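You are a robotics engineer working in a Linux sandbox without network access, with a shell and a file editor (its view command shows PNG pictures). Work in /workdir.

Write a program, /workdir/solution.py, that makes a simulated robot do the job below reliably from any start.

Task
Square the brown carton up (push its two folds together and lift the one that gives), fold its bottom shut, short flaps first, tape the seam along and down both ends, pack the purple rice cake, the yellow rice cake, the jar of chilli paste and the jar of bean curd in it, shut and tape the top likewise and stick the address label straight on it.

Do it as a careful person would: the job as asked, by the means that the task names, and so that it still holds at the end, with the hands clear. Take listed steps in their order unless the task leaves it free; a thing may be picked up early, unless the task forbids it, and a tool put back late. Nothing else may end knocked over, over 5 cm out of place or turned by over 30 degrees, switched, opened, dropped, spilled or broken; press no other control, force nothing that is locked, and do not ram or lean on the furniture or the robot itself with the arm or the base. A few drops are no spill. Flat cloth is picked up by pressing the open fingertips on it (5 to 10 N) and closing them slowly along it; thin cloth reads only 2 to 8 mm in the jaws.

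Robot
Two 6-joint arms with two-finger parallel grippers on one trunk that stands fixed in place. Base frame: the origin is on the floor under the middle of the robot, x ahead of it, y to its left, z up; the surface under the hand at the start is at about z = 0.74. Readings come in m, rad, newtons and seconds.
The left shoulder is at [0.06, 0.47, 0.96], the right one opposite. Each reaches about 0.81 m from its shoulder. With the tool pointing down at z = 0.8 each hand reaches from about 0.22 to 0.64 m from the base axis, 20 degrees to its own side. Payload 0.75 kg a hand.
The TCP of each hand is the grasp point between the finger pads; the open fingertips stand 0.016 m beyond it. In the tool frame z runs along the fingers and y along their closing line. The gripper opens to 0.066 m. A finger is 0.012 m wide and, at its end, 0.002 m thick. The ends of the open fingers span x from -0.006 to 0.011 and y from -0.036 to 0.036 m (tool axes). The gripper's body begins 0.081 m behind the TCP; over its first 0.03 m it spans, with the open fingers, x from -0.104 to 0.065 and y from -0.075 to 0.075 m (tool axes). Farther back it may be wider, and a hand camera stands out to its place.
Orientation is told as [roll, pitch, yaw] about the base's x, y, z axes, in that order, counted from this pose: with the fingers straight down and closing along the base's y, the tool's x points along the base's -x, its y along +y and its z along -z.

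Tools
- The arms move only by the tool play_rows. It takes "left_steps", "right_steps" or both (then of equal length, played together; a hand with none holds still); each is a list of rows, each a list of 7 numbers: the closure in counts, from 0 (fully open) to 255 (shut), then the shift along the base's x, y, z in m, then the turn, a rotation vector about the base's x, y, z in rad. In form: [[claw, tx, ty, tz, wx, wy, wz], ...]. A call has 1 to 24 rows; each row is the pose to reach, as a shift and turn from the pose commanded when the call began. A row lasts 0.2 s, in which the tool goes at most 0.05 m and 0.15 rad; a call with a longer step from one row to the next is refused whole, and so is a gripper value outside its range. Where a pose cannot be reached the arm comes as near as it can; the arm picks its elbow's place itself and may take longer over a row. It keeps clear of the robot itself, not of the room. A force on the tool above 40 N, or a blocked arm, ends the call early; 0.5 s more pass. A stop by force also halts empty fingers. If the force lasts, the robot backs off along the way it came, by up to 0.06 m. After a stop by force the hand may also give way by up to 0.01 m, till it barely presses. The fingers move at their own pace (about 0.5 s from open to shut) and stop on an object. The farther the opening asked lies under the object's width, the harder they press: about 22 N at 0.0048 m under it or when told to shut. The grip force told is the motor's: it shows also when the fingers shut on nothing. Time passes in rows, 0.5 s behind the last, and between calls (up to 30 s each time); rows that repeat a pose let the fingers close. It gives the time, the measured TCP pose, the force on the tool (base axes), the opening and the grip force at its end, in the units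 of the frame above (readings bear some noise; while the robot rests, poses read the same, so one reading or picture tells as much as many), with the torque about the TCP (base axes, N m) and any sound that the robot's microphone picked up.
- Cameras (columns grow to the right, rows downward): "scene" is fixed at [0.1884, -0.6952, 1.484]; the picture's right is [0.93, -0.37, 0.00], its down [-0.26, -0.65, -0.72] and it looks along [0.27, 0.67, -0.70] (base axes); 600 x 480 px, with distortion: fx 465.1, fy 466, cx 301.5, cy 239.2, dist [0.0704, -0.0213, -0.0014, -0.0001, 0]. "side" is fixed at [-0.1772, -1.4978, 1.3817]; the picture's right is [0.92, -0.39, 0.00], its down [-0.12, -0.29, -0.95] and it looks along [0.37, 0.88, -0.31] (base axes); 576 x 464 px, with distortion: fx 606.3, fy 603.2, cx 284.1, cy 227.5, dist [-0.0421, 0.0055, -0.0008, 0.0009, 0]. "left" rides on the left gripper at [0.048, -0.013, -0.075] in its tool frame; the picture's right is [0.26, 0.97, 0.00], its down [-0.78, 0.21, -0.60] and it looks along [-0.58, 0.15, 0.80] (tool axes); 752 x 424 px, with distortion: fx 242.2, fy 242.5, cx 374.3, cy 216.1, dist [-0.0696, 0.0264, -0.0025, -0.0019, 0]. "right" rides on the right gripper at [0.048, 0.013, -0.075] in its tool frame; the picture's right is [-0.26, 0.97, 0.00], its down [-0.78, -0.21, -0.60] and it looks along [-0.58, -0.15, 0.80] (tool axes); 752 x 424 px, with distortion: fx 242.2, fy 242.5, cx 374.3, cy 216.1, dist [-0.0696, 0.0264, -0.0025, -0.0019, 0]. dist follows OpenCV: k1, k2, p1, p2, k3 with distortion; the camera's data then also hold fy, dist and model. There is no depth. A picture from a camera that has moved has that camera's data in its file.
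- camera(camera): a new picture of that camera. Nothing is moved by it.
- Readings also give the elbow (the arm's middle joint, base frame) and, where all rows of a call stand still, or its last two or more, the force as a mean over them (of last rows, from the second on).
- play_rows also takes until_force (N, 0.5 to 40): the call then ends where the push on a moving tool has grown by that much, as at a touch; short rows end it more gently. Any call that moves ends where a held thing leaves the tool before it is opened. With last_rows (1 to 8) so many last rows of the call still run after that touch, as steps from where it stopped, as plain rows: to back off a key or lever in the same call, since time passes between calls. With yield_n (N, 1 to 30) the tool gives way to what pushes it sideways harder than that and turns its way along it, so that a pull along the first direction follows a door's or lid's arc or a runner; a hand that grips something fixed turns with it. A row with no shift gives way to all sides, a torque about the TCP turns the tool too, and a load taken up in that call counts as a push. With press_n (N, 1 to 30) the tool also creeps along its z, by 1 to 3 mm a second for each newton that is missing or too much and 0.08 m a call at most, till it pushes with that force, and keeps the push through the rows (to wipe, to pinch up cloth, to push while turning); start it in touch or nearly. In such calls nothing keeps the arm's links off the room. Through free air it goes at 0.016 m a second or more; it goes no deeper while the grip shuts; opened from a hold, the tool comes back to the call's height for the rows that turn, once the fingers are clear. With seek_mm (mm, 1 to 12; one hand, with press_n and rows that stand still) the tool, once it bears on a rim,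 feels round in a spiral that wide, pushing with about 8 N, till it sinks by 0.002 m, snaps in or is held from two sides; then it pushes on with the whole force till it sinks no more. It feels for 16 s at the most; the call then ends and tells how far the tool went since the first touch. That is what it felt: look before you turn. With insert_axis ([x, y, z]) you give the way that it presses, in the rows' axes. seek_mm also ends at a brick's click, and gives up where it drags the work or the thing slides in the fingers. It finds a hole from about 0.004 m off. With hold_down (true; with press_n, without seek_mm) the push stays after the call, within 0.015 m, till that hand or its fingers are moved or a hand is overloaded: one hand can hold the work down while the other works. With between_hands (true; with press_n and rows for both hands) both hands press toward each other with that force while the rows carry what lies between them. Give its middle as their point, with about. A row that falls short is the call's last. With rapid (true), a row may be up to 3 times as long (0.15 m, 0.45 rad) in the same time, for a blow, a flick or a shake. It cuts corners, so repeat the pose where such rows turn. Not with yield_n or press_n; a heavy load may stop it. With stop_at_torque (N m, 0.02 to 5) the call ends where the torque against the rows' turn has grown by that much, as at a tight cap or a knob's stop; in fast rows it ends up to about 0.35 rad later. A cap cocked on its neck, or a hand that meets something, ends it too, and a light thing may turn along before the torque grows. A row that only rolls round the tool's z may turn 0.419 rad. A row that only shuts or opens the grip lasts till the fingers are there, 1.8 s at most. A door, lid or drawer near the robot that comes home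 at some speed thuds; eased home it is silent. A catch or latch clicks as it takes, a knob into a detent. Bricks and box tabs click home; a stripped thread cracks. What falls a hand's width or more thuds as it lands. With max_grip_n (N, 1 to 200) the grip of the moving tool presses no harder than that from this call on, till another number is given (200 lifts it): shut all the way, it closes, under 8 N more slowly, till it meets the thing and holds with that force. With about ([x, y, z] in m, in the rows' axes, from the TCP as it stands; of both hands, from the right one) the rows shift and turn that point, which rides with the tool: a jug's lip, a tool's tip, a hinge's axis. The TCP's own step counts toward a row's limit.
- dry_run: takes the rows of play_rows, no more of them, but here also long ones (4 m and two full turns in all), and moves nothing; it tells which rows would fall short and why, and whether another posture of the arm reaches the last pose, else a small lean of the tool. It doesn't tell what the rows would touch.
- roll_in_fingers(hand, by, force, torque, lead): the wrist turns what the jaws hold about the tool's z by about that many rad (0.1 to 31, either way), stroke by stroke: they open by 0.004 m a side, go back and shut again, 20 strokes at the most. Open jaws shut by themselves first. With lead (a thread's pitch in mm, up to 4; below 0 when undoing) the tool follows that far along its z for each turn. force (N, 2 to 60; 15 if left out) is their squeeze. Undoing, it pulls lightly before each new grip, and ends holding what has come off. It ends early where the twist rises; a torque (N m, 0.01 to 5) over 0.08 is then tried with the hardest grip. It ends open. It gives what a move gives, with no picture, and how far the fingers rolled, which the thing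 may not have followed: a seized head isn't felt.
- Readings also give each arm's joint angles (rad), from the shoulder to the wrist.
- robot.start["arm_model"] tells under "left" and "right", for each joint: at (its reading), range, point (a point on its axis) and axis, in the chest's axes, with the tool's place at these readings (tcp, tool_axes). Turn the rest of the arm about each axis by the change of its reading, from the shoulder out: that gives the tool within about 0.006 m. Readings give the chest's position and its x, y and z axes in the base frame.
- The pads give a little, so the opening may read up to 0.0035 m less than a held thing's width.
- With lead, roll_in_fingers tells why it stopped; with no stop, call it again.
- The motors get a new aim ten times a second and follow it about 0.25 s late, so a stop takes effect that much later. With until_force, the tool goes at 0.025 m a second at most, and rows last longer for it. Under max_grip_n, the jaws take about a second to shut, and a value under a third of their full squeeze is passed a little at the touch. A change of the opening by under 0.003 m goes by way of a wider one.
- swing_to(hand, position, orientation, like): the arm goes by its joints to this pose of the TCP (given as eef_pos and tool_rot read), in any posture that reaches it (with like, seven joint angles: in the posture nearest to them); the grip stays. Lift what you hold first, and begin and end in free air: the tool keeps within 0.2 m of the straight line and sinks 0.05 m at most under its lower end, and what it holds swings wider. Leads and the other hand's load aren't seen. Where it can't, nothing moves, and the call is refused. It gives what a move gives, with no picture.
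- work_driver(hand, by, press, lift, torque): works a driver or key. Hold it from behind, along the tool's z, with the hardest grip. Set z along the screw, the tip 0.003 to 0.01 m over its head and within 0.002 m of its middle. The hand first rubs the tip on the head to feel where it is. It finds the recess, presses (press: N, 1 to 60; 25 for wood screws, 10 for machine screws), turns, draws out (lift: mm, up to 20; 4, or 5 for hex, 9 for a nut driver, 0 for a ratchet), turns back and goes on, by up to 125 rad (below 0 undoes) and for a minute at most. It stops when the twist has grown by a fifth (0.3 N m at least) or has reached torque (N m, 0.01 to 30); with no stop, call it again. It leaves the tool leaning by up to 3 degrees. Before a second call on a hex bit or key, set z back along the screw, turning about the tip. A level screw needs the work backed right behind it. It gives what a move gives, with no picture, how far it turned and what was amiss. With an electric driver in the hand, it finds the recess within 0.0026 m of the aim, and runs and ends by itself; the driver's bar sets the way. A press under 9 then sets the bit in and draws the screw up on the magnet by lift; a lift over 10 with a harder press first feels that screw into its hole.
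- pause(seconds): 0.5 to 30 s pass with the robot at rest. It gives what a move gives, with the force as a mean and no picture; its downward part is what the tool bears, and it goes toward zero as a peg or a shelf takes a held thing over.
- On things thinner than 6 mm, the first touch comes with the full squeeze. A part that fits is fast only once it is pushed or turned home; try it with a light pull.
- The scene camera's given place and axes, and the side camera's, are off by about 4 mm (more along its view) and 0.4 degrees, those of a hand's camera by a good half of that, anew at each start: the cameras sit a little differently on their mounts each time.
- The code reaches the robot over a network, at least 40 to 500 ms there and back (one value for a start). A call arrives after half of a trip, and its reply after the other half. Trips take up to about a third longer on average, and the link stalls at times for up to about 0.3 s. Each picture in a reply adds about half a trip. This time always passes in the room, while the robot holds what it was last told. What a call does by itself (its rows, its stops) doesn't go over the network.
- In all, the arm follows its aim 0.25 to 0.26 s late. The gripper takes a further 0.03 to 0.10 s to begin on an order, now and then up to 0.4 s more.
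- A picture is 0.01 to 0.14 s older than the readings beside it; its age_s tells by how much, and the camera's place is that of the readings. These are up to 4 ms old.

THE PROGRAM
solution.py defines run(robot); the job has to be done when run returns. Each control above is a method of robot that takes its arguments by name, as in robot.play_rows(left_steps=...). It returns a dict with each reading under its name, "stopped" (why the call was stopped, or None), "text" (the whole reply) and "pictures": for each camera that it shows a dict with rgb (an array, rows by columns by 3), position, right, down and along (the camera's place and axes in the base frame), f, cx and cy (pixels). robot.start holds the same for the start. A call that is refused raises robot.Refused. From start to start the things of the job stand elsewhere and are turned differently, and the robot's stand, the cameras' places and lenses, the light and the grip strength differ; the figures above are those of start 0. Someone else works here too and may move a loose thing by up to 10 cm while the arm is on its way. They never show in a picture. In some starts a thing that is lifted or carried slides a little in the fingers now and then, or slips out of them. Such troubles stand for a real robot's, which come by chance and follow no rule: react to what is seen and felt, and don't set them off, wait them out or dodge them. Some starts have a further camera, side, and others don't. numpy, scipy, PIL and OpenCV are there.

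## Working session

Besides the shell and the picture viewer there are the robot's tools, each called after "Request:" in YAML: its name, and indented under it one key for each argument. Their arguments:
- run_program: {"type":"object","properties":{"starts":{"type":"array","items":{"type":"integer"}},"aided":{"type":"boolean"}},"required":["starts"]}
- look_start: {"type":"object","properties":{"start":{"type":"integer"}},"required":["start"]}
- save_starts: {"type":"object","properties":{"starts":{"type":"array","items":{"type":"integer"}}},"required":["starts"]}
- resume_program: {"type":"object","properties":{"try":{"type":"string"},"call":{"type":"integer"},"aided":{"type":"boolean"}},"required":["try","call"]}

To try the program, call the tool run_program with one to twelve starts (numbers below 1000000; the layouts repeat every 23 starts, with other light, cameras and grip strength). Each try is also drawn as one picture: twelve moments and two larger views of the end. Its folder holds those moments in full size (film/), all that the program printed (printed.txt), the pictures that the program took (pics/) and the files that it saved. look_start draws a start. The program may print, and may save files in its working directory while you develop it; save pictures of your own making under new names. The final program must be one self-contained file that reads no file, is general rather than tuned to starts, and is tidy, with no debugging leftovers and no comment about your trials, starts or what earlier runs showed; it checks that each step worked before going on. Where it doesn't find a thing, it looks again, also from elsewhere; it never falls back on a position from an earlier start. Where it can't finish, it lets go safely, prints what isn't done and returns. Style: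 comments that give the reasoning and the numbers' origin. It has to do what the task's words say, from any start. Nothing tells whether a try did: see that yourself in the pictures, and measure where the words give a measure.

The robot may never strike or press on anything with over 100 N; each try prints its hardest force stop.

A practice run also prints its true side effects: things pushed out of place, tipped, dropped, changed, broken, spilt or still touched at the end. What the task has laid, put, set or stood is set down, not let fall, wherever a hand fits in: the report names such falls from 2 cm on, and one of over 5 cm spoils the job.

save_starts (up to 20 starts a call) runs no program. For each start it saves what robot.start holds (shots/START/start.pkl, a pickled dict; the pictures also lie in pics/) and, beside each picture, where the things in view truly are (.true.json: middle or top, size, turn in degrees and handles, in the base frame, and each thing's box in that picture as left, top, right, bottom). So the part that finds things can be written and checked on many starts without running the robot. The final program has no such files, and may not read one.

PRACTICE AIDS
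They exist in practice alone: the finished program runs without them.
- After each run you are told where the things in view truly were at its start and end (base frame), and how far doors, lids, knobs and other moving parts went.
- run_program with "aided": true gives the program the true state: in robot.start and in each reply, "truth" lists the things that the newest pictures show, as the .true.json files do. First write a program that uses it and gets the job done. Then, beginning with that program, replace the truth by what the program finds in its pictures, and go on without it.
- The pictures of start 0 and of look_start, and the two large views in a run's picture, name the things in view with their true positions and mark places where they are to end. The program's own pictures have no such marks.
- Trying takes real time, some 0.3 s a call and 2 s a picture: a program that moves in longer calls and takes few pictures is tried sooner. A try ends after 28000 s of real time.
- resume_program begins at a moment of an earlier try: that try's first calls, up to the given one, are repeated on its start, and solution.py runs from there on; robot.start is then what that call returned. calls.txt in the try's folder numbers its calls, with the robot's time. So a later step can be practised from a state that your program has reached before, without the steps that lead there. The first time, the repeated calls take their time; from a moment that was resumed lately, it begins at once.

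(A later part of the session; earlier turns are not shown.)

```bash
cd /workdir && cat src/job.py && cat src/eyes.py
```

```text
from label import *

# ---------------------------------------------------------------- the job

STEPS = [("finding the things", Worker.survey), ("clearing the place", clear_the_place),
         ("squaring the carton up", square_up), ("standing it on its top", stand_on_its_top),
         ("folding the bottom", fold_bottom), ("taping the bottom", tape_shut), ("turning it over", turn_over),
         ("packing", pack), ("folding the top", fold_top), ("taping the top", tape_shut), ("sticking the label on", stick_label)]
TRIES = 6


def let_go(w):
    """Draw both hands back and set down what they hold."""
    w.withdraw()
    for _ in range(2):
        try:
            if w.left.held:
                set_aside(w, w.left.held, packing_pitch(w.left.held))
            if w.right.held:
                put_gun_back(w)
            return
        except (Failed, w.robot.Refused):
            w.withdraw()


def attempt(w, name, step):
    """Each step begins with a look at how things are, so after a trouble it is simply begun anew."""
    for _ in range(TRIES):
        try:
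            step(w)
            return True
        except (Failed, w.robot.Refused) as trouble:
            print("Trouble with %s: %s." % (name, trouble))
            let_go(w)
    return False


def run(robot):
    w = Worker(robot)
    for number, (name, step) in enumerate(STEPS):
        if not attempt(w, name, step):
            print("Not done: %s." % ", ".join(name for name, _ in STEPS[number:]))
            return
    print("The carton is packed, taped and labelled.")
from motion import *

# ---------------------------------------------------------------- finding things

CELL = 0.004
GRID = np.stack(np.meshgrid(np.arange(0.05, 0.95, CELL), np.arange(-0.8, 0.7, CELL), TABLE, indexing="ij"), -1)[:, :, 0]


def oblong(length, width, u0=0.0, v0=0.0, hollow=None):
    """A region in a thing's own axes; with `hollow` only a rim of that width."""
    def region(u, v):
        depth = np.minimum(length / 2 - np.abs(u - u0), width / 2 - np.abs(v - v0))
        return (depth > 0) & (depth < (hollow or 1))
    return region


def ring(inner, outer, u0=0.0, v0=0.0):
    return lambda u, v: np.abs(np.hypot(u - u0, v - v0) - (inner + outer) / 2) <= (outer - inner) / 2


class Thing:
    """Something on the table: what it looks like and where it was last seen.

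    Its patches (colours, height, region, weight) serve the search; its outline, in `colours`
    against what is `behind` it, serves the fit."""

    def __init__(self, name, shape, colours, patches, yaws=(0,), convex=True, behind=(GREEN,), face=None):
        self.name, self.shape, self.colours, self.patches, self.yaws = name, shape, colours, patches, yaws
        self.convex, self.behind, self.face = convex, behind, face or shape
        self.place, self.fell = None, False

    def fall(self):
        self.fell = True

    def search(self, views, others=(), within=None):
        """The place at which the patches best match the pictures laid over the table, if any does.

        A pixel counts for a patch where it has the patch's colour, and against it where the table shows."""
        free = [~view.silhouette(others, 2) if others else True for view in views]
        maps = []
        for colours, height, _, _ in self.patches:
            votes = np.array([view.sample((view.shows(*colours) & clear) * 1 - (view.shows(GREEN) & (GREEN not in colours)),
                                          GRID + Z * height) for view, clear in zip(views, free)])
            voters = len(views) if GREEN in colours else np.maximum(np.abs(votes).sum(axis=0), 1)
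            maps.append((votes.sum(axis=0) / voters).astype(np.float32))
        near = np.linalg.norm(GRID - self.place.centre, axis=2) < within if within else True
        steps = np.arange(-66, 67) * CELL
        offsets = np.stack(np.meshgrid(steps, steps, 0.0, indexing="ij"), -1)[:, :, 0]
        best, place = 0.0, None
        for yaw in self.yaws:
            u, v, _ = np.moveaxis(offsets @ turn(Z, yaw), -1, 0)
            scores = []
            for evidence, (_, _, region, weight) in zip(maps, self.patches):
                kernel = region(u, v).astype(np.float32)
                scores.append(cv2.filter2D(evidence, -1, kernel / kernel.sum(), borderType=cv2.BORDER_CONSTANT) * weight)
            # The first patch has to be there: at least a quarter of it.
            score = np.where(near & (scores[0] > 0.25 * self.patches[0][3]), sum(scores), 0)
            if score.max() > best:
                best, place = score.max(), Place(*GRID.reshape(-1, 3)[score.argmax(), :2], yaw)
        return place

    def fit(self, views, starts, others=(), trusted=None):
        """The best of the fits that begin at these places."""
        fits = [Fit(lambda *values: self.face(Place(*values)), place.values, (0.02, 0.02, 15),
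                    outlines_of(views, self.face(place), self.colours, others, self.convex, self.behind), trusted) for place in starts]
        return max(fits, key=lambda fit: fit.support * fit.agreement ** 2)


def outlines_of(views, parts, colours, others=(), convex=False, behind=(GREEN,), slack=0.015, least=25):
    """In each picture the border of the coloured pieces that lie mostly where the parts are expected."""
    outlines = []
    for view in views:
        distance = np.linalg.norm(np.vstack(parts).mean(axis=0) - view.position)
        expected = view.silhouette(parts, slack * view.f / distance)
        mask = view.shows(*colours) & ~(view.silhouette(others, 2) if others else np.False_)
        # Closing joins across creases and gaps; opening takes off the fringes of other things.
        pieces = [piece for piece in blobs(grow(grow(grow(grow(mask, -1), 3), -4), 2), least)
                  if (piece & expected).sum() > 0.6 * piece.sum()]
        if pieces:
            mask = grow(np.any(pieces, axis=0), 1) & mask | np.any(pieces, axis=0)
            if convex:
                hull = cv2.convexHull(np.argwhere(mask)[:, ::-1].astype(np.int32))
                mask = cv2.fillConvexPoly(np.zeros(mask.shape, np.uint8), hull, 1) > 0
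            outlines.append(view.outline(mask, behind))
    return outlines


def flap_ends_in(views, parts):
    """In each picture the cut edges on large pieces of card near where the ends of the carton's flaps are expected."""
    edges = []
    for view in views:
        distance = np.linalg.norm(np.vstack(parts).mean(axis=0) - view.position)
        card = np.any(blobs(grow(grow(grow(view.shows(BROWN, ORANGE), 2), -8), 6), 1500), axis=0)
        within = card & view.silhouette([flap[1::2] for flap in parts[1:]], 0.04 * view.f / distance)
        if within.any():
            edges.append(view.cut_edges(within))
    return edges


def contrast_along(view, place, height, reach, slant):
    """The contrast on lines along a carton, 0.001 m apart and up to `reach` to either side; and the lines' points."""
    contrast = cv2.GaussianBlur(np.hypot(*np.gradient(view.light)), (0, 0), 1.5)
    u, v = np.meshgrid(np.linspace(-0.115, 0.035, 60), np.arange(-reach, reach + 0.0005, 0.001))
    points = place.centre + np.stack([u, v + slant * (u + 0.08), 0 * u + height], axis=-1) @ place.axes.T
    return np.median(view.sample(contrast, points), axis=1), points


def seam_in(view, aligned, place, height):
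    """The line where the long flaps meet, as an outline; it is empty if the line doesn't stand out."""
    lines, points = max((contrast_along(aligned, place, height, 0.012, slant) for slant in np.linspace(-0.06, 0.06, 13)),
                        key=lambda found: found[0].max())
    pixels = aligned.project(points[lines.argmax()])[:None if lines.max() > 2.5 * np.median(lines) else 0]
    return view, pixels, np.ones(len(pixels), bool)


def cake(name, colour):
    """A band of print runs round its middle, so the ends count most."""
    return Thing(name, cake_shape, (colour,), [((colour,), 0.022, oblong(0.112, 0.04), 0.5),
                                               ((colour,), 0.022, oblong(0.026, 0.036, 0.043), 0.5),
                                               ((colour,), 0.022, oblong(0.026, 0.036, -0.043), 0.5),
                                               ((GREEN,), 0.015, oblong(0.16, 0.09, hollow=0.012), 0.3)], range(-90, 90, 10))


class Jar(Thing):
    """It stands, unless it has fallen from the fingers."""

    def __init__(self, name, colour):
        super().__init__(name, jar_shape, (colour,), [((colour,), JAR_HEIGHT, ring(0, 0.021), 1),
                                                      ((GREEN,), JAR_HEIGHT, ring(0.03, 0.04), 0.5)])

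    def fall(self):
        """On its side it shows little of its lid, so its contents and its label count too."""
        self.fell, self.colours = True, (self.colours[0], BROWN, CREAM, ORANGE)
        self.patches = [(self.colours, 0.04, ring(0, 0.021), 1), ((GREEN,), 0.04, ring(0.04, 0.05), 0.5),
                        (self.colours[:1], 0.04, ring(0, 0.035), 1)]

    def fit(self, views, starts, others=(), trusted=None):
        fits = []
        for self.face, yaw in [(jar_shape, 0)] + [(lying_jar_shape, yaw) for yaw in range(0, 180, 45) if self.fell]:
            fit = super().fit(views, [place.moved(yaw=yaw) for place in starts], others, trusted)
            fits.append((fit.agreement + 0.04 * (self.face is jar_shape), self.face, fit))
        _, self.face, fit = max(fits, key=lambda entry: entry[0])
        self.shape = self.face
        return fit


def things_of_the_job():
    """In the order of the search: what is found first hides its colours from the later ones."""
    return [
        Thing("flat carton", flat_shape, (BROWN,), [((BROWN,), 0.012, oblong(0.4, 0.27), 1),
                                                    ((GREEN,), 0.005, oblong(0.46, 0.33, hollow=0.02), 0.5)],
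              range(-135, -44, 5)),
        Thing("tape gun", gun_shape, (RED, ORANGE), [((ORANGE,), 0.053, ring(0.04, 0.053, *ROLL[:2]), 1),
                                                     ((RED,), 0.053, ring(0, 0.034, *ROLL[:2]), 1),
                                                     ((RED,), 0.04, oblong(0.125, 0.018, *HANDLE[:2]), 1)],
              range(-180, 180, 6), convex=False),
        cake("purple rice cake", PURPLE), cake("yellow rice cake", YELLOW),
        Jar("jar of chilli paste", RED), Jar("jar of bean curd", YELLOW),
        Thing("leaflet", leaflet_shape, (), [((LIGHT,), 0.015, oblong(0.03, 0.39, 0.02), 1),
                                             ((GREEN,), 0, oblong(0.03, 0.41, -0.02), 1),
                                             ((CREAM, BROWN), 0.13, oblong(0.08, 0.39, 0.08), 3)], range(-40, 41, 4)),
        Thing("label feeder", feeder_shape, (LIGHT,), [((LIGHT,), FEEDER[2], oblong(0.108, 0.07), 1),
                                                       ((DARK,), FEEDER[2], oblong(0.115, 0.108, 0.026, hollow=0.014), 1),
                                                       ((GREEN,), 0.04, oblong(0.23, 0.2, 0.015, hollow=0.02), 0.7)],
              range(-60, 61, 6), convex=False, behind=(GREEN, DARK), face=label_shape)]


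class Carton:
    """The squared carton: its place, the height of its rim, the angles of its upper flaps and how far it is out of square."""

    def __init__(self, place, rim):
        self.place, self.rim, self.short, self.long, self.skew = place, rim, (0, 0), (0, 0), 0.0

    def shape(self, x, y, yaw, skew, *angles):
        place = Place(x, y, yaw)
        return [points + np.outer(place.local(points)[:, 1], place.u) * np.radians(skew)
                for points in carton_shape(place, self.rim, angles[:2], angles[2:])]

    @property
    def values(self):
        return vec(*self.place.values, self.skew, *self.short, *self.long)

    def at(self, u=0.0, v=0.0, z=0.0):
        """A point counted from the middle of the rim."""
        return self.place.at(u, v, self.rim + z)


class Worker(Robot):
    """The robot with its cameras and what it knows of the things."""

    def __init__(self, robot):
        super().__init__(robot)
        self.casts = {name: colour_cast(picture["rgb"]) for name, picture in robot.start["pictures"].items()}
        self.scene_error = np.zeros(6)
        self.things = {thing.name: thing for thing in things_of_the_job()}
        self.flat, self.gun, *_, self.leaflet, self.feeder = self.things.values()
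        self.goods = [thing for name, thing in self.things.items() if "cake" in name or "jar" in name]
        self.table = self.plan = self.tube = self.carton = None
        self.pinches = 0

    def view(self, name, arm=None):
        return View(self.robot.camera(camera=name)["pictures"][name], self.casts[name], arm)

    def look(self, *arms):
        """Pictures from the scene camera and from these hands."""
        return [self.view("scene").corrected(self.scene_error)] + [self.view(arm.name, arm) for arm in arms]

    def gaze(self, arm, target, toward, pitch, distance):
        """A way point from which the hand's camera has the target in the clear strip beside the fingers.

        The hand leans by `pitch` toward the level direction, or further if it has no room like that."""
        toward = unit(toward * vec(1, 1, 0))
        point = vec(0.048, -0.013 * arm.side, -0.075) + vec(-0.3, 0.12 * arm.side, 1) * (distance + 0.075)
        ways = [Way(target, frame(lean(toward, pitch + more), -toward), point, gap=FULL_OPENING) for more in (0, 7, -7, 14, 21, 28)]
        return max(ways, key=lambda way: min(self.room.room_for(arm, [way]), 0.03))

    def alike(self, thing):
        """The parts of other things that could be mistaken for this one."""
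        colours = set(thing.patches[0][0] + thing.colours) if thing.colours else {BROWN}
        parts = [part for other in self.things.values() if other is not thing and other.place
                 and colours & set(other.colours) for part in other.shape(other.place)]
        return parts + (self.carton.shape(*self.carton.values) if self.carton and BROWN in colours and thing in self.goods else [])

    def find(self, thing, views, within=None, trusted=None):
        """Search the pictures for the thing and fit its outline. Returns the fit, or None if it doesn't show."""
        others = self.alike(thing)
        starts = [thing.search(views, others, within)]
        # The yellow jar can pass for a cake's end; the true cake then is the next best match and has the longer outline.
        if starts[0] and thing.name == "yellow rice cake" and not within:
            starts.append(thing.search(views, others + thing.shape(starts[0])))
        # From close by, glare and print may mislead the search.
        if trusted:
            starts.append(thing.place)
        starts = [place for place in starts if place]
        fit = starts and thing.fit(views, starts, others, trusted)
        if not fit or fit.support < 25 or fit.agreement < (0.82 if thing.shape is jar_shape else 0.5):
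            return None
        self.note(thing, Place(*fit.values))
        return fit

    def survey(self):
        """Look over the table, from further poses until everything has been found."""
        views = [View(self.robot.start["pictures"]["scene"], self.casts["scene"])]
        for count, (x, y, pitch, yaw) in enumerate(((0.27, 0.16, -3, -15), (0.33, 0.37, -3, -20), (0.42, 0.25, -12, 0),
                                                    (0.3, 0.15, 10, 30), (0.4, 0.45, 15, -45))):
            self.travel({arm: Way(vec(x, y * arm.side, 1.13), turn(Z, yaw * arm.side) @ turn(Y, -pitch) @ DOWN, gap=FULL_OPENING)
                         for arm in self.arms})
            views += [self.view(arm.name, arm) for arm in self.arms]
            views += [self.view("scene")] if count % 2 else []
            fit = count and self.find(self.flat, views)
            if not fit:
                continue
            # The large carton shows how each camera is off, so the small things agree between the pictures.
            aligned = [fit.corrected(view) for view in views]
            self.scene_error = fit.errors.get("scene", self.scene_error)
            for thing in self.things.values():
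                if thing is not self.flat:
                    self.note(thing, None)
            # The leaflet only has to be kept clear of, and may stand out of sight.
            self.note(self.leaflet, self.leaflet.search(aligned, self.alike(self.leaflet)))
            if all([self.find(thing, aligned) for thing in (self.gun, *self.goods, self.feeder)]):
                green = blobs(grow(np.any([view.sample(view.shows(GREEN), GRID, False) for view in aligned], axis=0), -2), 1000)
                self.table = ConvexHull(GRID[np.any(green, axis=0)][:, :2]).equations
                return
        raise Failed("not everything was found on the table")

    def on_table(self, points):
        """How far the outermost point lies within the table's edge."""
        return -(points[:, :2] @ self.table[:, :2].T + self.table[:, 2]).max()

    def find_again(self, thing, arm):
        """Look for a thing that is not where it was: round its last place first, then over the whole table."""
        for x, y, within in ((*thing.place.centre[:2], 0.18), (0.4, 0.3 * arm.side, None), (0.55, 0.1 * arm.side, None),
                             (0.3, 0.05 * arm.side, None)):
            target = vec(np.clip(x, 0.3, 0.64), y, TABLE)
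            self.travel({arm: self.gaze(arm, target, target - arm.shoulder, 5, 0.3)})
            if self.find(thing, self.look(arm), within):
                return
        raise Failed("the %s is nowhere to be seen" % thing.name)

    def stand_back(self, target):
        """Both hands go where their cameras see the target from either side; returns the pictures."""
        self.travel({arm: self.gaze(arm, target, X * 0.5 - Y * arm.side, 20, 0.27) for arm in self.arms})
        return self.look(*self.arms)

    def rest(self, *arms):
        self.travel({arm: Way(vec(0.3, 0.4 * arm.side, 1.08), DOWN, gap=FULL_OPENING) for arm in arms})

    def best_fit(self, views, shape, guesses, spread, flap_ends=False):
        """The best fit of a shape of the carton from these guesses; if none serves, from wherever card shows."""
        gun = gun_shape(self.gun.place) if self.gun.place else ()

        def fit_from(start):
            parts = shape(*start)
            return Fit(shape, start, spread, outlines_of(views, parts, (BROWN, ORANGE), gun) + (flap_ends_in(views, parts) if flap_ends else []))

        # Wherever it has got to, it stands where no picture shows the table.
        votes = sum(view.sample(view.shows(BROWN) * 1 - view.shows(GREEN) * 2, GRID + Z * 0.06) for view in views)
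        depth = cv2.GaussianBlur(np.maximum(votes, 0).astype(np.float32) ** 5, (0, 0), 0.06 / CELL)
        seen = GRID.reshape(-1, 3)[depth.argmax(), :2] - guesses[0][:2]
        fits = []
        for (dx, dy), turned in [((0, 0), 0)] + [(seen, turned) for turned in (0, 20, -20, 40, -40, 60, -60, 80, -80)]:
            fits += [fit_from(vec(x + dx, y + dy, yaw + turned, *rest)) for x, y, yaw, *rest in guesses]
            best = max(fits, key=lambda fit: fit.support * fit.agreement)
            if best.support > 60 and best.agreement > 0.72:
                break
        # A fit that has come far began with the wrong outlines, so it is done again from there.
        before = guesses[0]
        for _ in range(3):
            if not Place(*best.values[:3]).near(Place(*before[:3]), 0.015, 5):
                before = best.values
                best = max(best, fit_from(vec(*before[:3], *guesses[0][3:])), fit_from(before), key=lambda fit: fit.support * fit.agreement)
        return best

    def fit_carton(self, *model):
        """The same for a shape that the carton is known to have."""
        fit = self.best_fit(*model)
        if fit.support < 40 or fit.agreement < 0.6:
            raise Failed("the carton does not look as it should")
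        self.room.put("carton", fit.parts)
        return fit

    def expect(self, **changes):
        """Take note of what has been done to the carton."""
        vars(self.carton).update(changes)
        self.room.put("carton", self.carton.shape(*self.carton.values))

    def fit_on_carton(self, views, shape, spread, outline, behind=(GREEN,), seam_views=()):
        """Fit a thing together with the shut carton, whose outline and seam show how the cameras are off.

        shape(place, *values) gives the thing's parts for a place of the carton, and outline(parts, carton's parts)
        its outlines. Returns the values, or None if the thing doesn't show."""
        height = self.carton.rim + BOARD / 2

        def both(x, y, yaw, *values):
            place = Place(x, y, yaw)
            return [place.box((LENGTH, WIDTH / 2, 0.001), v=WIDTH / 4, z=height - 0.001), *carton_shape(place, height), *shape(place, *values)]

        def chosen(outlines, which):
            return [(*outline[:3], lambda parts: parts[which]) for outline in outlines]

        guess, seams = vec(*self.carton.place.values, *np.zeros(len(spread))), []
        parts = both(*guess)
        for _ in range(2):
            carton = chosen(outlines_of(views, parts[1:2], (BROWN, ORANGE), parts[2:], behind=behind), slice(1, 2))
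            thing = chosen(outline(parts[2:], parts[1:2]), slice(2, None))
            fit = Fit(both, guess, (0.008, 0.008, 3, *spread), thing + carton + seams)
            parts, place = fit.parts, Place(*fit.values[:3])
            seams = chosen([seam_in(view, fit.corrected(view), place, height) for view in seam_views], slice(1))
        if fit.support < 120 or fit.agreeing[:sum(len(outline[1]) for outline in thing)].sum() < 40:
            return None
        self.expect(place=place)
        return fit.values[3:]

    def see_carton(self, views=None, long=()):
        """Measure the carton's place and flaps; without pictures given, from poses that suit.

        `long` lists pairs of angles at which the long flaps may stand, if that is in doubt."""
        carton = self.carton
        if views is None:
            views = self.stand_back(carton.at(z=-0.02))
        if long:
            fit = self.fit_carton(views, carton.shape, [(*carton.values[:6], *angles) for angles in long], (0.02, 0.02, 5, 3) + (0.1,) * 4)
            carton.place, carton.long = Place(*fit.values[:3]), fit.values[6:]
        # Flaps that lie level hardly show in the outline, so they are left as they are.
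        fit = self.fit_carton(views, carton.shape, [carton.values], (0.02, 0.02, 5, 3, *np.where(carton.values[4:] > 80, 0.1, 8)), min(carton.long) < 80)
        carton.place, carton.skew, carton.short, carton.long = Place(*fit.values[:3]), fit.values[3], fit.values[4:6], fit.values[6:]
```

```bash
cd /workdir && cat dev/t_survey.py && sed -n 1,60p dev/dry.py && cat dev/dryall.sh && cat dev/harness.py && cat dev/stub.py dev/stages.py
```

```text
from vis import *
from eyes import *
import time
def true_place(T,name):
    if name=='flat carton':
        L,u=flat(T); return np.r_[L+u*0.205,heading(u)]
    k={'tape gun':'red tape gun','label feeder':'address label'}.get(name,name)
    if k not in T: return None
    return np.r_[T[k]['centre'][:2],T[k]['yaw']+(0 if 'gun' in k else 90)]
def err(name,p,t):
    if p is None: return 'NONE'
    if t is None: return '(%.2f %.2f %.0f)'%tuple(p)
    e=p-t; return '%d,%d'%(e[0]*1e3,e[1]*1e3)+('' if 'jar' in name else ',%.0f'%wrap(e[2],180))
if __name__=='__main__':
  for s in [int(a) for a in sys.argv[1:]] or range(26):
    V=start_views(s); T=things(s); views=[V[k] for k in ('scene','left','right')]; t0=time.time(); out='%2d'%s; others=[]
    for th in things_of_the_job():
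        p=th.search(views,others); t=true_place(T,th.name); e0=err(th.name,p and p.values,t)
        if p is not None and th.colours:
            f=th.fit(views,p,others); p=Place(*f.values)
            if th.name=='flat carton': views=[f.corrected(v) for v in views]
            e0=err(th.name,p.values,t)+'/%.1f'%f.agreement
        out+=' | '+e0
        if p is not None and th.name!='flat carton': others+=th.shape(p)
    print(out,'%.0fs'%(time.time()-t0),flush=True)
#!/usr/bin/env python3
"""kinematic dry run of all stages on the layouts: reach and clearance from everything but the carton"""
import sys,os,pickle,traceback,collections; sys.path[:0]=['/workdir/dev','/workdir/src']
from stages import *
import harness, square, tape, vis, t_survey
from truth import things
def layout(s):
    f='/workdir/dev/layout_%d.pkl'%s
    if os.path.exists(f): return pickle.load(open(f,'rb'))
    V=vis.start_views(s); T=things(s); views=[V[k] for k in ('scene','left','right')]; P={}; others=[]
    for th in things_of_the_job():
        t=t_survey.true_place(T,th.name)
        if t is None:
            p=th.search(views,flat_shape(Place(*P['flat carton']))+others if th.name=='leaflet' else [])
            t=None if p is None else th.fit(views,p).values if th.colours else p.values
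        P[th.name]=t
        if t is not None: others+=th.shape(Place(*t))
    green=blobs(grow(np.any([v.sample(v.shows(GREEN),GRID,False) for v in views],axis=0),-2),1000)
    P['table']=ConvexHull(GRID[np.any(green,axis=0)][:,:2]).equations
    pickle.dump(P,open(f,'wb')); return P
class Fake:
    def __init__(s,n): s.start=pickle.load(open('/workdir/shots/%d/start.pkl'%n,'rb')); s.t=0
    def play_rows(s,**k): s.t+=0.8+0.2*len(k.get('left_steps') or k.get('right_steps')); return dict(stopped=None,text='')
    def pause(s,seconds): s.t+=seconds
JOLT=float(os.environ.get('JOLT',0)); RNG=np.random.default_rng()
class Dry(Worker):
    def read(w,r): pass
    def move(w,paths,**k):
        paths=listed(paths); fr=[f.name for f in traceback.extract_stack() if f.filename.startswith('/workdir/src') and 'motion' not in f.filename and f.name[0]!='<']
        for a,ways in paths.items():
            for way in ways:
                q=a.nearest(way.p,way.R,a.q_goal)
                if q is None: continue
                for name in w.room.faces:
                    if name in('carton','flat carton') or (fr[-1],name) in (('take_gun','tape gun'),('put_gun_back','tape gun')) or fr[-1] in('pick','set_aside') and name in w.busy: continue
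                    r=copy.copy(w.room); r.faces={name:w.room.faces[name]}
                    p,R,places,_=a.fk(q); fin=FINGER_BALLS+vec(0,(way.gap if way.gap is not None else a.gap)/2,0,0); balls=np.vstack([HAND_BALLS,fin,fin*vec(1,-1,1,1),a.carried])
                    d=(r.distances(p+balls[:,:3]@R.T)-balls[:,3]).min(); key=(fr[-1],a.name[0],name.split()[-1] if 'rice' not in name else name[:6]); w.worst[key]=min(w.worst.get(key,1),d)
        ok=Robot.move(w,paths,**k)
        for a in paths:
            a.p,a.R,a.q=a.goal.p,a.goal.R,a.q_goal; a.width=max(a.gap,0.05 if a is w.left else 0.022)
        return ok
    def bear(w,ways,reach): w.move(ways); return dict.fromkeys(ways,0.0)
    def touch(w,directions,reach,**k):
        w.move({a:a.goal.moved(d*0.008) for a,d in directions.items()}); return []
    def view(w,*a): return None
    def look(w,*a): return []
    def find(w,thing,*a): w.busy=[thing.name]; return True
    def fit_carton(w,views,shape,guess,spread,trusted=None):
        guess=vec(*guess[0]); guess[:3]+=JOLT*RNG.choice([-1,1],3)*vec(0.009,0.009,4.5)*(not np.allclose(guess[:3],getattr(w,'last',0))); w.last=guess[:3].copy()
        f=Fit(shape,guess,spread,[]); w.room.put('carton',f.parts); return f
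    def best_fit(w,*a): f=w.fit_carton(*a); f.agreement=1; return f
route=Room.route
def logged(room,arm,way,*a,**k):
    r=route(room,arm,way,*a,**k)
    if room.miss>0.012: NOTES.append('route %s %s %d'%([f.name for f in traceback.extract_stack() if f.filename.startswith('/workdir/src') and 'motion' not in f.filename and f.name[0]!='<'][-1],arm.name[0],room.miss*1e3))
    return r
Room.route=logged
ptl=square.part_the_layers
def part(w,rise):
#!/bin/bash
cd /workdir; (python3 dev/dry.py 0 1 2 3 4 5 6 7 8 9 10 > /tmp/d1.txt 2>&1 &  python3 dev/dry.py 11 12 13 14 15 16 17 18 19 20 21 22 > /tmp/d2.txt 2>&1; wait); cat /tmp/d1.txt /tmp/d2.txt | cut -c1-${1:-420}
"""development harness: logs against the truth, marks for resuming"""
import sys, os, pickle, traceback, time
sys.path[:0]=['/workdir/src','/workdir/dev']
from eyes import *
import eyes, motion
np.set_printoptions(precision=3, suppress=True, linewidth=200)
class Tap:
    """wraps the robot: keeps the time and the truth"""
    def __init__(s,robot):
        s._r=robot; s.start=robot.start; s.t=robot.start.get('time',0); s.truth={}; s.fresh={}; s.take(robot.start); s.Refused=getattr(robot,'Refused',Exception); s.calls=0
    def take(s,r):
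        for t in r.get('truth') or []: k=t['name'].replace('brown carton ',''); s.truth[k]=t; s.fresh[k]=s.t
    def __getattr__(s,name):
        def call(**k):
            r=getattr(s._r,name)(**k); s.t=r.get('time',s.t); s.take(r); s.calls+=1
            if r.get('stopped'): log('!',caller(),r['stopped'][:200])
            for l in r['text'].split('\n'):
                if 'as far as' in l: trace('!',caller(),l[:120])
            return r
        return call
TAP=None
def mm(e): return ','.join('%d'%round(x*1e3) for x in e)
def trace(*a):
    with open('trace.txt','a') as f: print('%4.0f'%TAP.t,*a,file=f)
def log(*a): print('%4.0f'%TAP.t,*a); trace(*a)
def caller():
    f=[f for f in traceback.extract_stack() if ('/src/' in f.filename or 'solution' in f.filename) and 'motion' not in f.filename and f.name[0]!='<'][-1]; return '%s:%d'%(f.name,f.lineno)
def now(k): return TAP.truth.get(k) if TAP.fresh.get(k,-9)>=TAP.t-0.01 else None
def true_place(name):
    if name=='flat carton':
        t=now('brown carton')
        if not t: return None
        return np.r_[(vec(*t['centre'])+turn(Z,t['yaw'])@X*0.085)[:2],t['yaw']]
    t=now({'tape gun':'red tape gun','label feeder':'address label'}.get(name,name))
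    return t and np.r_[t['centre'][:2],t['yaw']+(0 if 'gun' in name else 90)]
def angles(): return ' '.join('%s=%.0f'%(''.join(w[0] for w in k.split()),v['now']) for k,v in sorted(TAP.truth.items()) if 'now' in v and now(k))
def state(w,tag='',to=log,arms=None): to(tag,' | '.join('%s p%s e%s F%s w%.0f'%(a.name[0],','.join('%.1f'%x for x in a.point(a.goal.point)*1e3),mm(-a.behind()),mm(a.force/1e3),a.width*1e3) for a in arms or w.arms))
def save_picture(name,ims,c=3):
    import vis; vis.sheet(ims,c,1,name)
def install():
    find=Worker.find
    def logged_find(w,thing,views,within=None,trusted=None):
        f=find(w,thing,views,within,trusted); t=true_place(thing.name)
        if not f: log('find',thing.name,'NOT FOUND',t)
        else:
            p=thing.place.values
            (log if t is not None and np.linalg.norm(p[:2]-t[:2])>(0.012 if within else 0.035) else trace)('find',thing.name,p.round(2),'' if t is None else 'err %s,%.0f'%(mm(p[:2]-t[:2]),0 if 'jar' in thing.name else wrap(p[2]-t[2],180)),'' if f is True else '%d/%.2f'%(f.support,f.agreement))
        return f
    Worker.find=logged_find
    fc=Worker.fit_carton
    def logged_fit(w,views,shape,guess,spread,trusted=False):
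        try: f=fc(w,views,shape,guess,spread,trusted)
        except Failed: log('carton fit FAILED',guess[0],now('brown carton'),angles()); raise
        t=now('brown carton'); e=''
        if t:
            P=Place(*f.values[:3]); l=P.local(vec(*t['centre'])); e='true u%d v%d yaw%.0f tilt%d'%(l[0]*1e3,(l[1]-np.sign(l[1])*0.085*(t['tilt']>45))*1e3,wrap(t['yaw']-P.yaw,180),t['tilt'])
        (log if f.agreement<0.66 else trace)('carton',f.values[:2],f.values[2:].round(),'%d/%.2f'%(f.support,f.agreement),e,angles()); return f
    Worker.fit_carton=logged_fit
    move=Robot.move
    def logged_move(w,paths,**k):
        try: return move(w,paths,**k)
        finally: state(w,'#%d %s'%(TAP.calls,caller()),trace,list(listed(paths)))
    Robot.move=logged_move
    init=Failed.__init__
    def logged_init(e,*a):
        init(e,*a)
        if 'cannot reach' not in a[0]: log('(%s) %s'%(caller(),a[0]))
    Failed.__init__=logged_init
    route=Room.route
    def logged_route(room,arm,way,*a,**k):
        r=route(room,arm,way,*a,**k)
        if room.miss>0.012: log('route of',arm.name,'short by %.0f mm'%(room.miss*1e3),'in',[f.name for f in traceback.extract_stack()[-6:-2] if f.name not in('<dictcomp>','travel')][-2:])
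        return r
    Room.route=logged_route
VERBOSE=[True]
def run_stages(robot,stages,make,resume=None,until=None,tries=3):
    """stages: [(name,function)]; resume=(run folder, stage name done)"""
    global TAP
    install(); marks={}
    if resume:
        marks=pickle.load(open('/workdir/%s/marks.pkl'%resume[0],'rb')); t,blob=marks[resume[1]]; w=loads(blob)
        TAP=w.robot=Tap(robot); TAP.t,TAP.calls=t; names=[n for n,_ in stages]; stages=stages[names.index(resume[1])+1:]
    else:
        TAP=Tap(robot); w=make(TAP)
    for name,stage in stages:
        import job
        for k in range(tries):
            try: stage(w); break
            except Exception as e:
                log('FAILED in',name,'' if isinstance(e,Failed) and 'cannot reach' not in str(e) else repr(e),*['%s:%d'%(os.path.basename(f.filename)[:-3],f.lineno) for f in traceback.extract_tb(e.__traceback__) if '/src/' in f.filename and 'motion' not in f.filename]); state(w,to=trace)
                w.look(*w.arms); trace(angles())
                if k==tries-1 or not isinstance(e,Failed): return w
                job.let_go(w)
        if name in('tape1','tape2','label','pack'): w.look(*w.arms)
        trace('done',name); print('%s@%d'%(name,TAP.calls),end=' '); marks[name]=((TAP.t,TAP.calls),dumps(w)); pickle.dump(marks,open('marks.pkl','wb'))
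        if name==until: break
    return w
def dumps(w):
    d=dict(w.__dict__); d.pop('robot'); d['things']={k:t.place for k,t in w.things.items()}
    for k in ('flat','gun','feeder','goods','leaflet'): d.pop(k)
    return pickle.dumps(d)
def slim(v): return dict(rgb=v.rgb,position=v.position,axes=v.axes,lens=v.lens,dist=v.dist,pivot=v.pivot,mount=getattr(v.mount,'name','scene'),cast=(chroma(v.rgb)[0]-v.shade)[0,0])
def fat(d,arms={}):
    arm=None if d['mount']=='scene' else arms.setdefault(d['mount'],Arm.__new__(Arm))
    if arm: arm.p=d['pivot']; arm.name=d['mount']
    v=View(dict(rgb=d['rgb'],position=d['position'],right=d['axes'][0],down=d['axes'][1],along=d['axes'][2],f=d['lens'][0,0],fy=d['lens'][1,1],cx=d['lens'][0,2],cy=d['lens'][1,2],dist=d['dist']),d['cast'],arm); v.pivot=d['pivot']; return v
def dump(name,obj): pickle.dump(obj,open('%s_%d.pkl'%(name,TAP.calls),'wb'))
def loads(blob):
    d=pickle.loads(blob); w=Worker.__new__(Worker); places=d.pop('things'); w.__dict__.update(d)
    w.things={t.name:t for t in things_of_the_job()}
    for k,p in places.items(): w.things[k].place=p
    w.flat,w.gun,*_,w.leaflet,w.feeder=w.things.values(); w.goods=[t for n,t in w.things.items() if 'cake' in n or 'jar' in n]
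    return w
def true_gun(w):
    """the gun's true origin and axes from the truth, near to the hand's reading"""
    g=now('red tape gun')
    if not g: return None
    c=vec(*g['centre']); h=vec(*g['handles'][0])-c; G0=w.right.R@frame(lean(X,54),X).T
    def pose(x): return rot(x[:3])@G0@rot(Y*x[3])
    def f(x):
        G=pose(x)
        return np.r_[(G@vec(-0.093,-0.0175,0)-h)/0.0006,(np.degrees(np.arccos(G[2,2]))-g['tilt'])/0.4,wrap(heading(G[:,0])-g['yaw'])*np.hypot(*G[:2,0])/0.4,x[:3]/0.06,x[3]/0.5]
    return c,pose(least_squares(f,np.zeros(4)).x)
def true_carton(w):
    t=now('brown carton'); P=w.carton.place
    if not t: return None
    l=P.local(vec(*t['centre'])); Q=Place(*t['centre'][:2],P.yaw+wrap(t['yaw']-P.yaw,180))
    return Q.moved(v=-np.sign(l[1])*0.085)
def true_roller(w):
    """roller in the true carton's axes from its rim, and the gun's roll/yaw against the carton"""
    g,P=true_gun(w),true_carton(w)
    if g is None or P is None: return None
    a=g[1][:,2]@P.axes
    return P.local(g[0]+g[1]@ROLLER)-Z*w.carton.rim,np.degrees(np.arcsin(a[[0,2]])),round(np.degrees(np.arctan2(g[1][:,0]@P.u,-g[1][2,0])))
import sys; sys.path.insert(0,'/workdir/dev')
from watch import *
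def run(robot):
    watch()
    run_stages(robot,STAGES,Worker)
from harness import *
from job import *
STAGES=[('survey',Worker.survey),('clear',clear_the_place),('square',square_up),('stand',stand_on_its_top),('bottom',fold_bottom),('tape1',tape_shut),
        ('over',turn_over),('pack',pack),('top',fold_top),('tape2',tape_shut),('label',stick_label)]
```

```bash
cd /workdir && diff old/src_089/eyes.py src/eyes.py; ls runs | tail -20; ls runs/089_start52 | head; ls runs/089_start52/pics | head -12; df -h /workdir | tail -1
```

```text
62,64c62,66
<     def fit(self, views, place, others=(), trusted=None):
<         outlines = outlines_of(views, self.face(place), self.colours, others, self.convex, self.behind)
<         return Fit(lambda *values: self.face(Place(*values)), place.values, (0.02, 0.02, 15), outlines, trusted)
---
>     def fit(self, views, starts, others=(), trusted=None):
>         """The best of the fits that begin at these places."""
>         fits = [Fit(lambda *values: self.face(Place(*values)), place.values, (0.02, 0.02, 15),
>                     outlines_of(views, self.face(place), self.colours, others, self.convex, self.behind), trusted) for place in starts]
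>         return max(fits, key=lambda fit: fit.support * fit.agreement ** 2)
67c69
< def outlines_of(views, parts, colours, others=(), convex=False, behind=(GREEN,), slack=0.015):
---
> def outlines_of(views, parts, colours, others=(), convex=False, behind=(GREEN,), slack=0.015, least=25):
75c77
<         pieces = [piece for piece in blobs(grow(grow(grow(grow(mask, -1), 3), -4), 2), 25)
---
>         pieces = [piece for piece in blobs(grow(grow(grow(grow(mask, -1), 3), -4), 2), least)
135c137
<     def fit(self, views, place, others=(), trusted=None):
---
>     def fit(self, views, starts, others=(), trusted=None):
138c140
<             fit = super().fit(views, place.moved(yaw=yaw), others, trusted)
---
>             fit = super().fit(views, [place.moved(yaw=yaw) for place in starts], others, trusted)
225,227c227,236
<         # From close by, glare and print may hide most of a thing's colour; its outline still shows.
<         place = thing.search(views, others, within) or (thing.place if trusted else None)
<         if place is None:
---
>         starts = [thing.search(views, others, within)]
>         # The yellow jar can pass for a cake's end; the true cake then is the next best match and has the longer outline.
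>         if starts[0] and thing.name == "yellow rice cake" and not within:
>             starts.append(thing.search(views, others + thing.shape(starts[0])))
>         # From close by, glare and print may mislead the search.
>         if trusted:
>             starts.append(thing.place)
>         starts = [place for place in starts if place]
>         fit = starts and thing.fit(views, starts, others, trusted)
>         if not fit or fit.support < 25 or fit.agreement < (0.82 if thing.shape is jar_shape else 0.5):
229,239c238,239
<         if thing.colours:
<             fit = thing.fit(views, place, others, trusted)
<             # The yellow jar can pass for a cake's end; the true cake then is the next best match and has the longer outline.
<             if thing.name == "yellow rice cake" and not within:
<                 second = thing.search(views, others + thing.shape(place)) or place
<                 fit = max(fit, thing.fit(views, second, others, trusted), key=lambda fit: fit.support * fit.agreement ** 2)
<             if fit.support < 25 or fit.agreement < (0.82 if thing.shape is jar_shape else 0.5):
<                 return None
<             place = Place(*fit.values)
<         self.note(thing, place)
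<         return fit if thing.colours else True
---
>         self.note(thing, Place(*fit.values))
>         return fit
259,260c259,261
<             missing = [thing.name for thing in self.things.values() if thing is not self.flat and not self.find(thing, aligned)]
<             if set(missing) <= {"leaflet"}:
---
>             # The leaflet only has to be kept clear of, and may stand out of sight.
>             self.note(self.leaflet, self.leaflet.search(aligned, self.alike(self.leaflet)))
>             if all([self.find(thing, aligned) for thing in (self.gun, *self.goods, self.feeder)]):
088_start45
088_start47
088_start48
088_start49
088_start50
088_start51
088_start53
089_start36
089_start37
089_start41
089_start43
089_start47
089_start48
089_start49
089_start51
089_start52
089_start53
089_start54
089_start55
090_start52
calls.txt
film
film.png
marks.pkl
pics
printed.txt
solution.py
trace.txt
000_left.json
000_left.png
000_right.json
000_right.png
000_scene.json
000_scene.png
000_side.json
000_side.png
002_left.json
002_left.png
003_right.json
003_right.png
/dev/vda        252G  6.9G   75G   9% /
```

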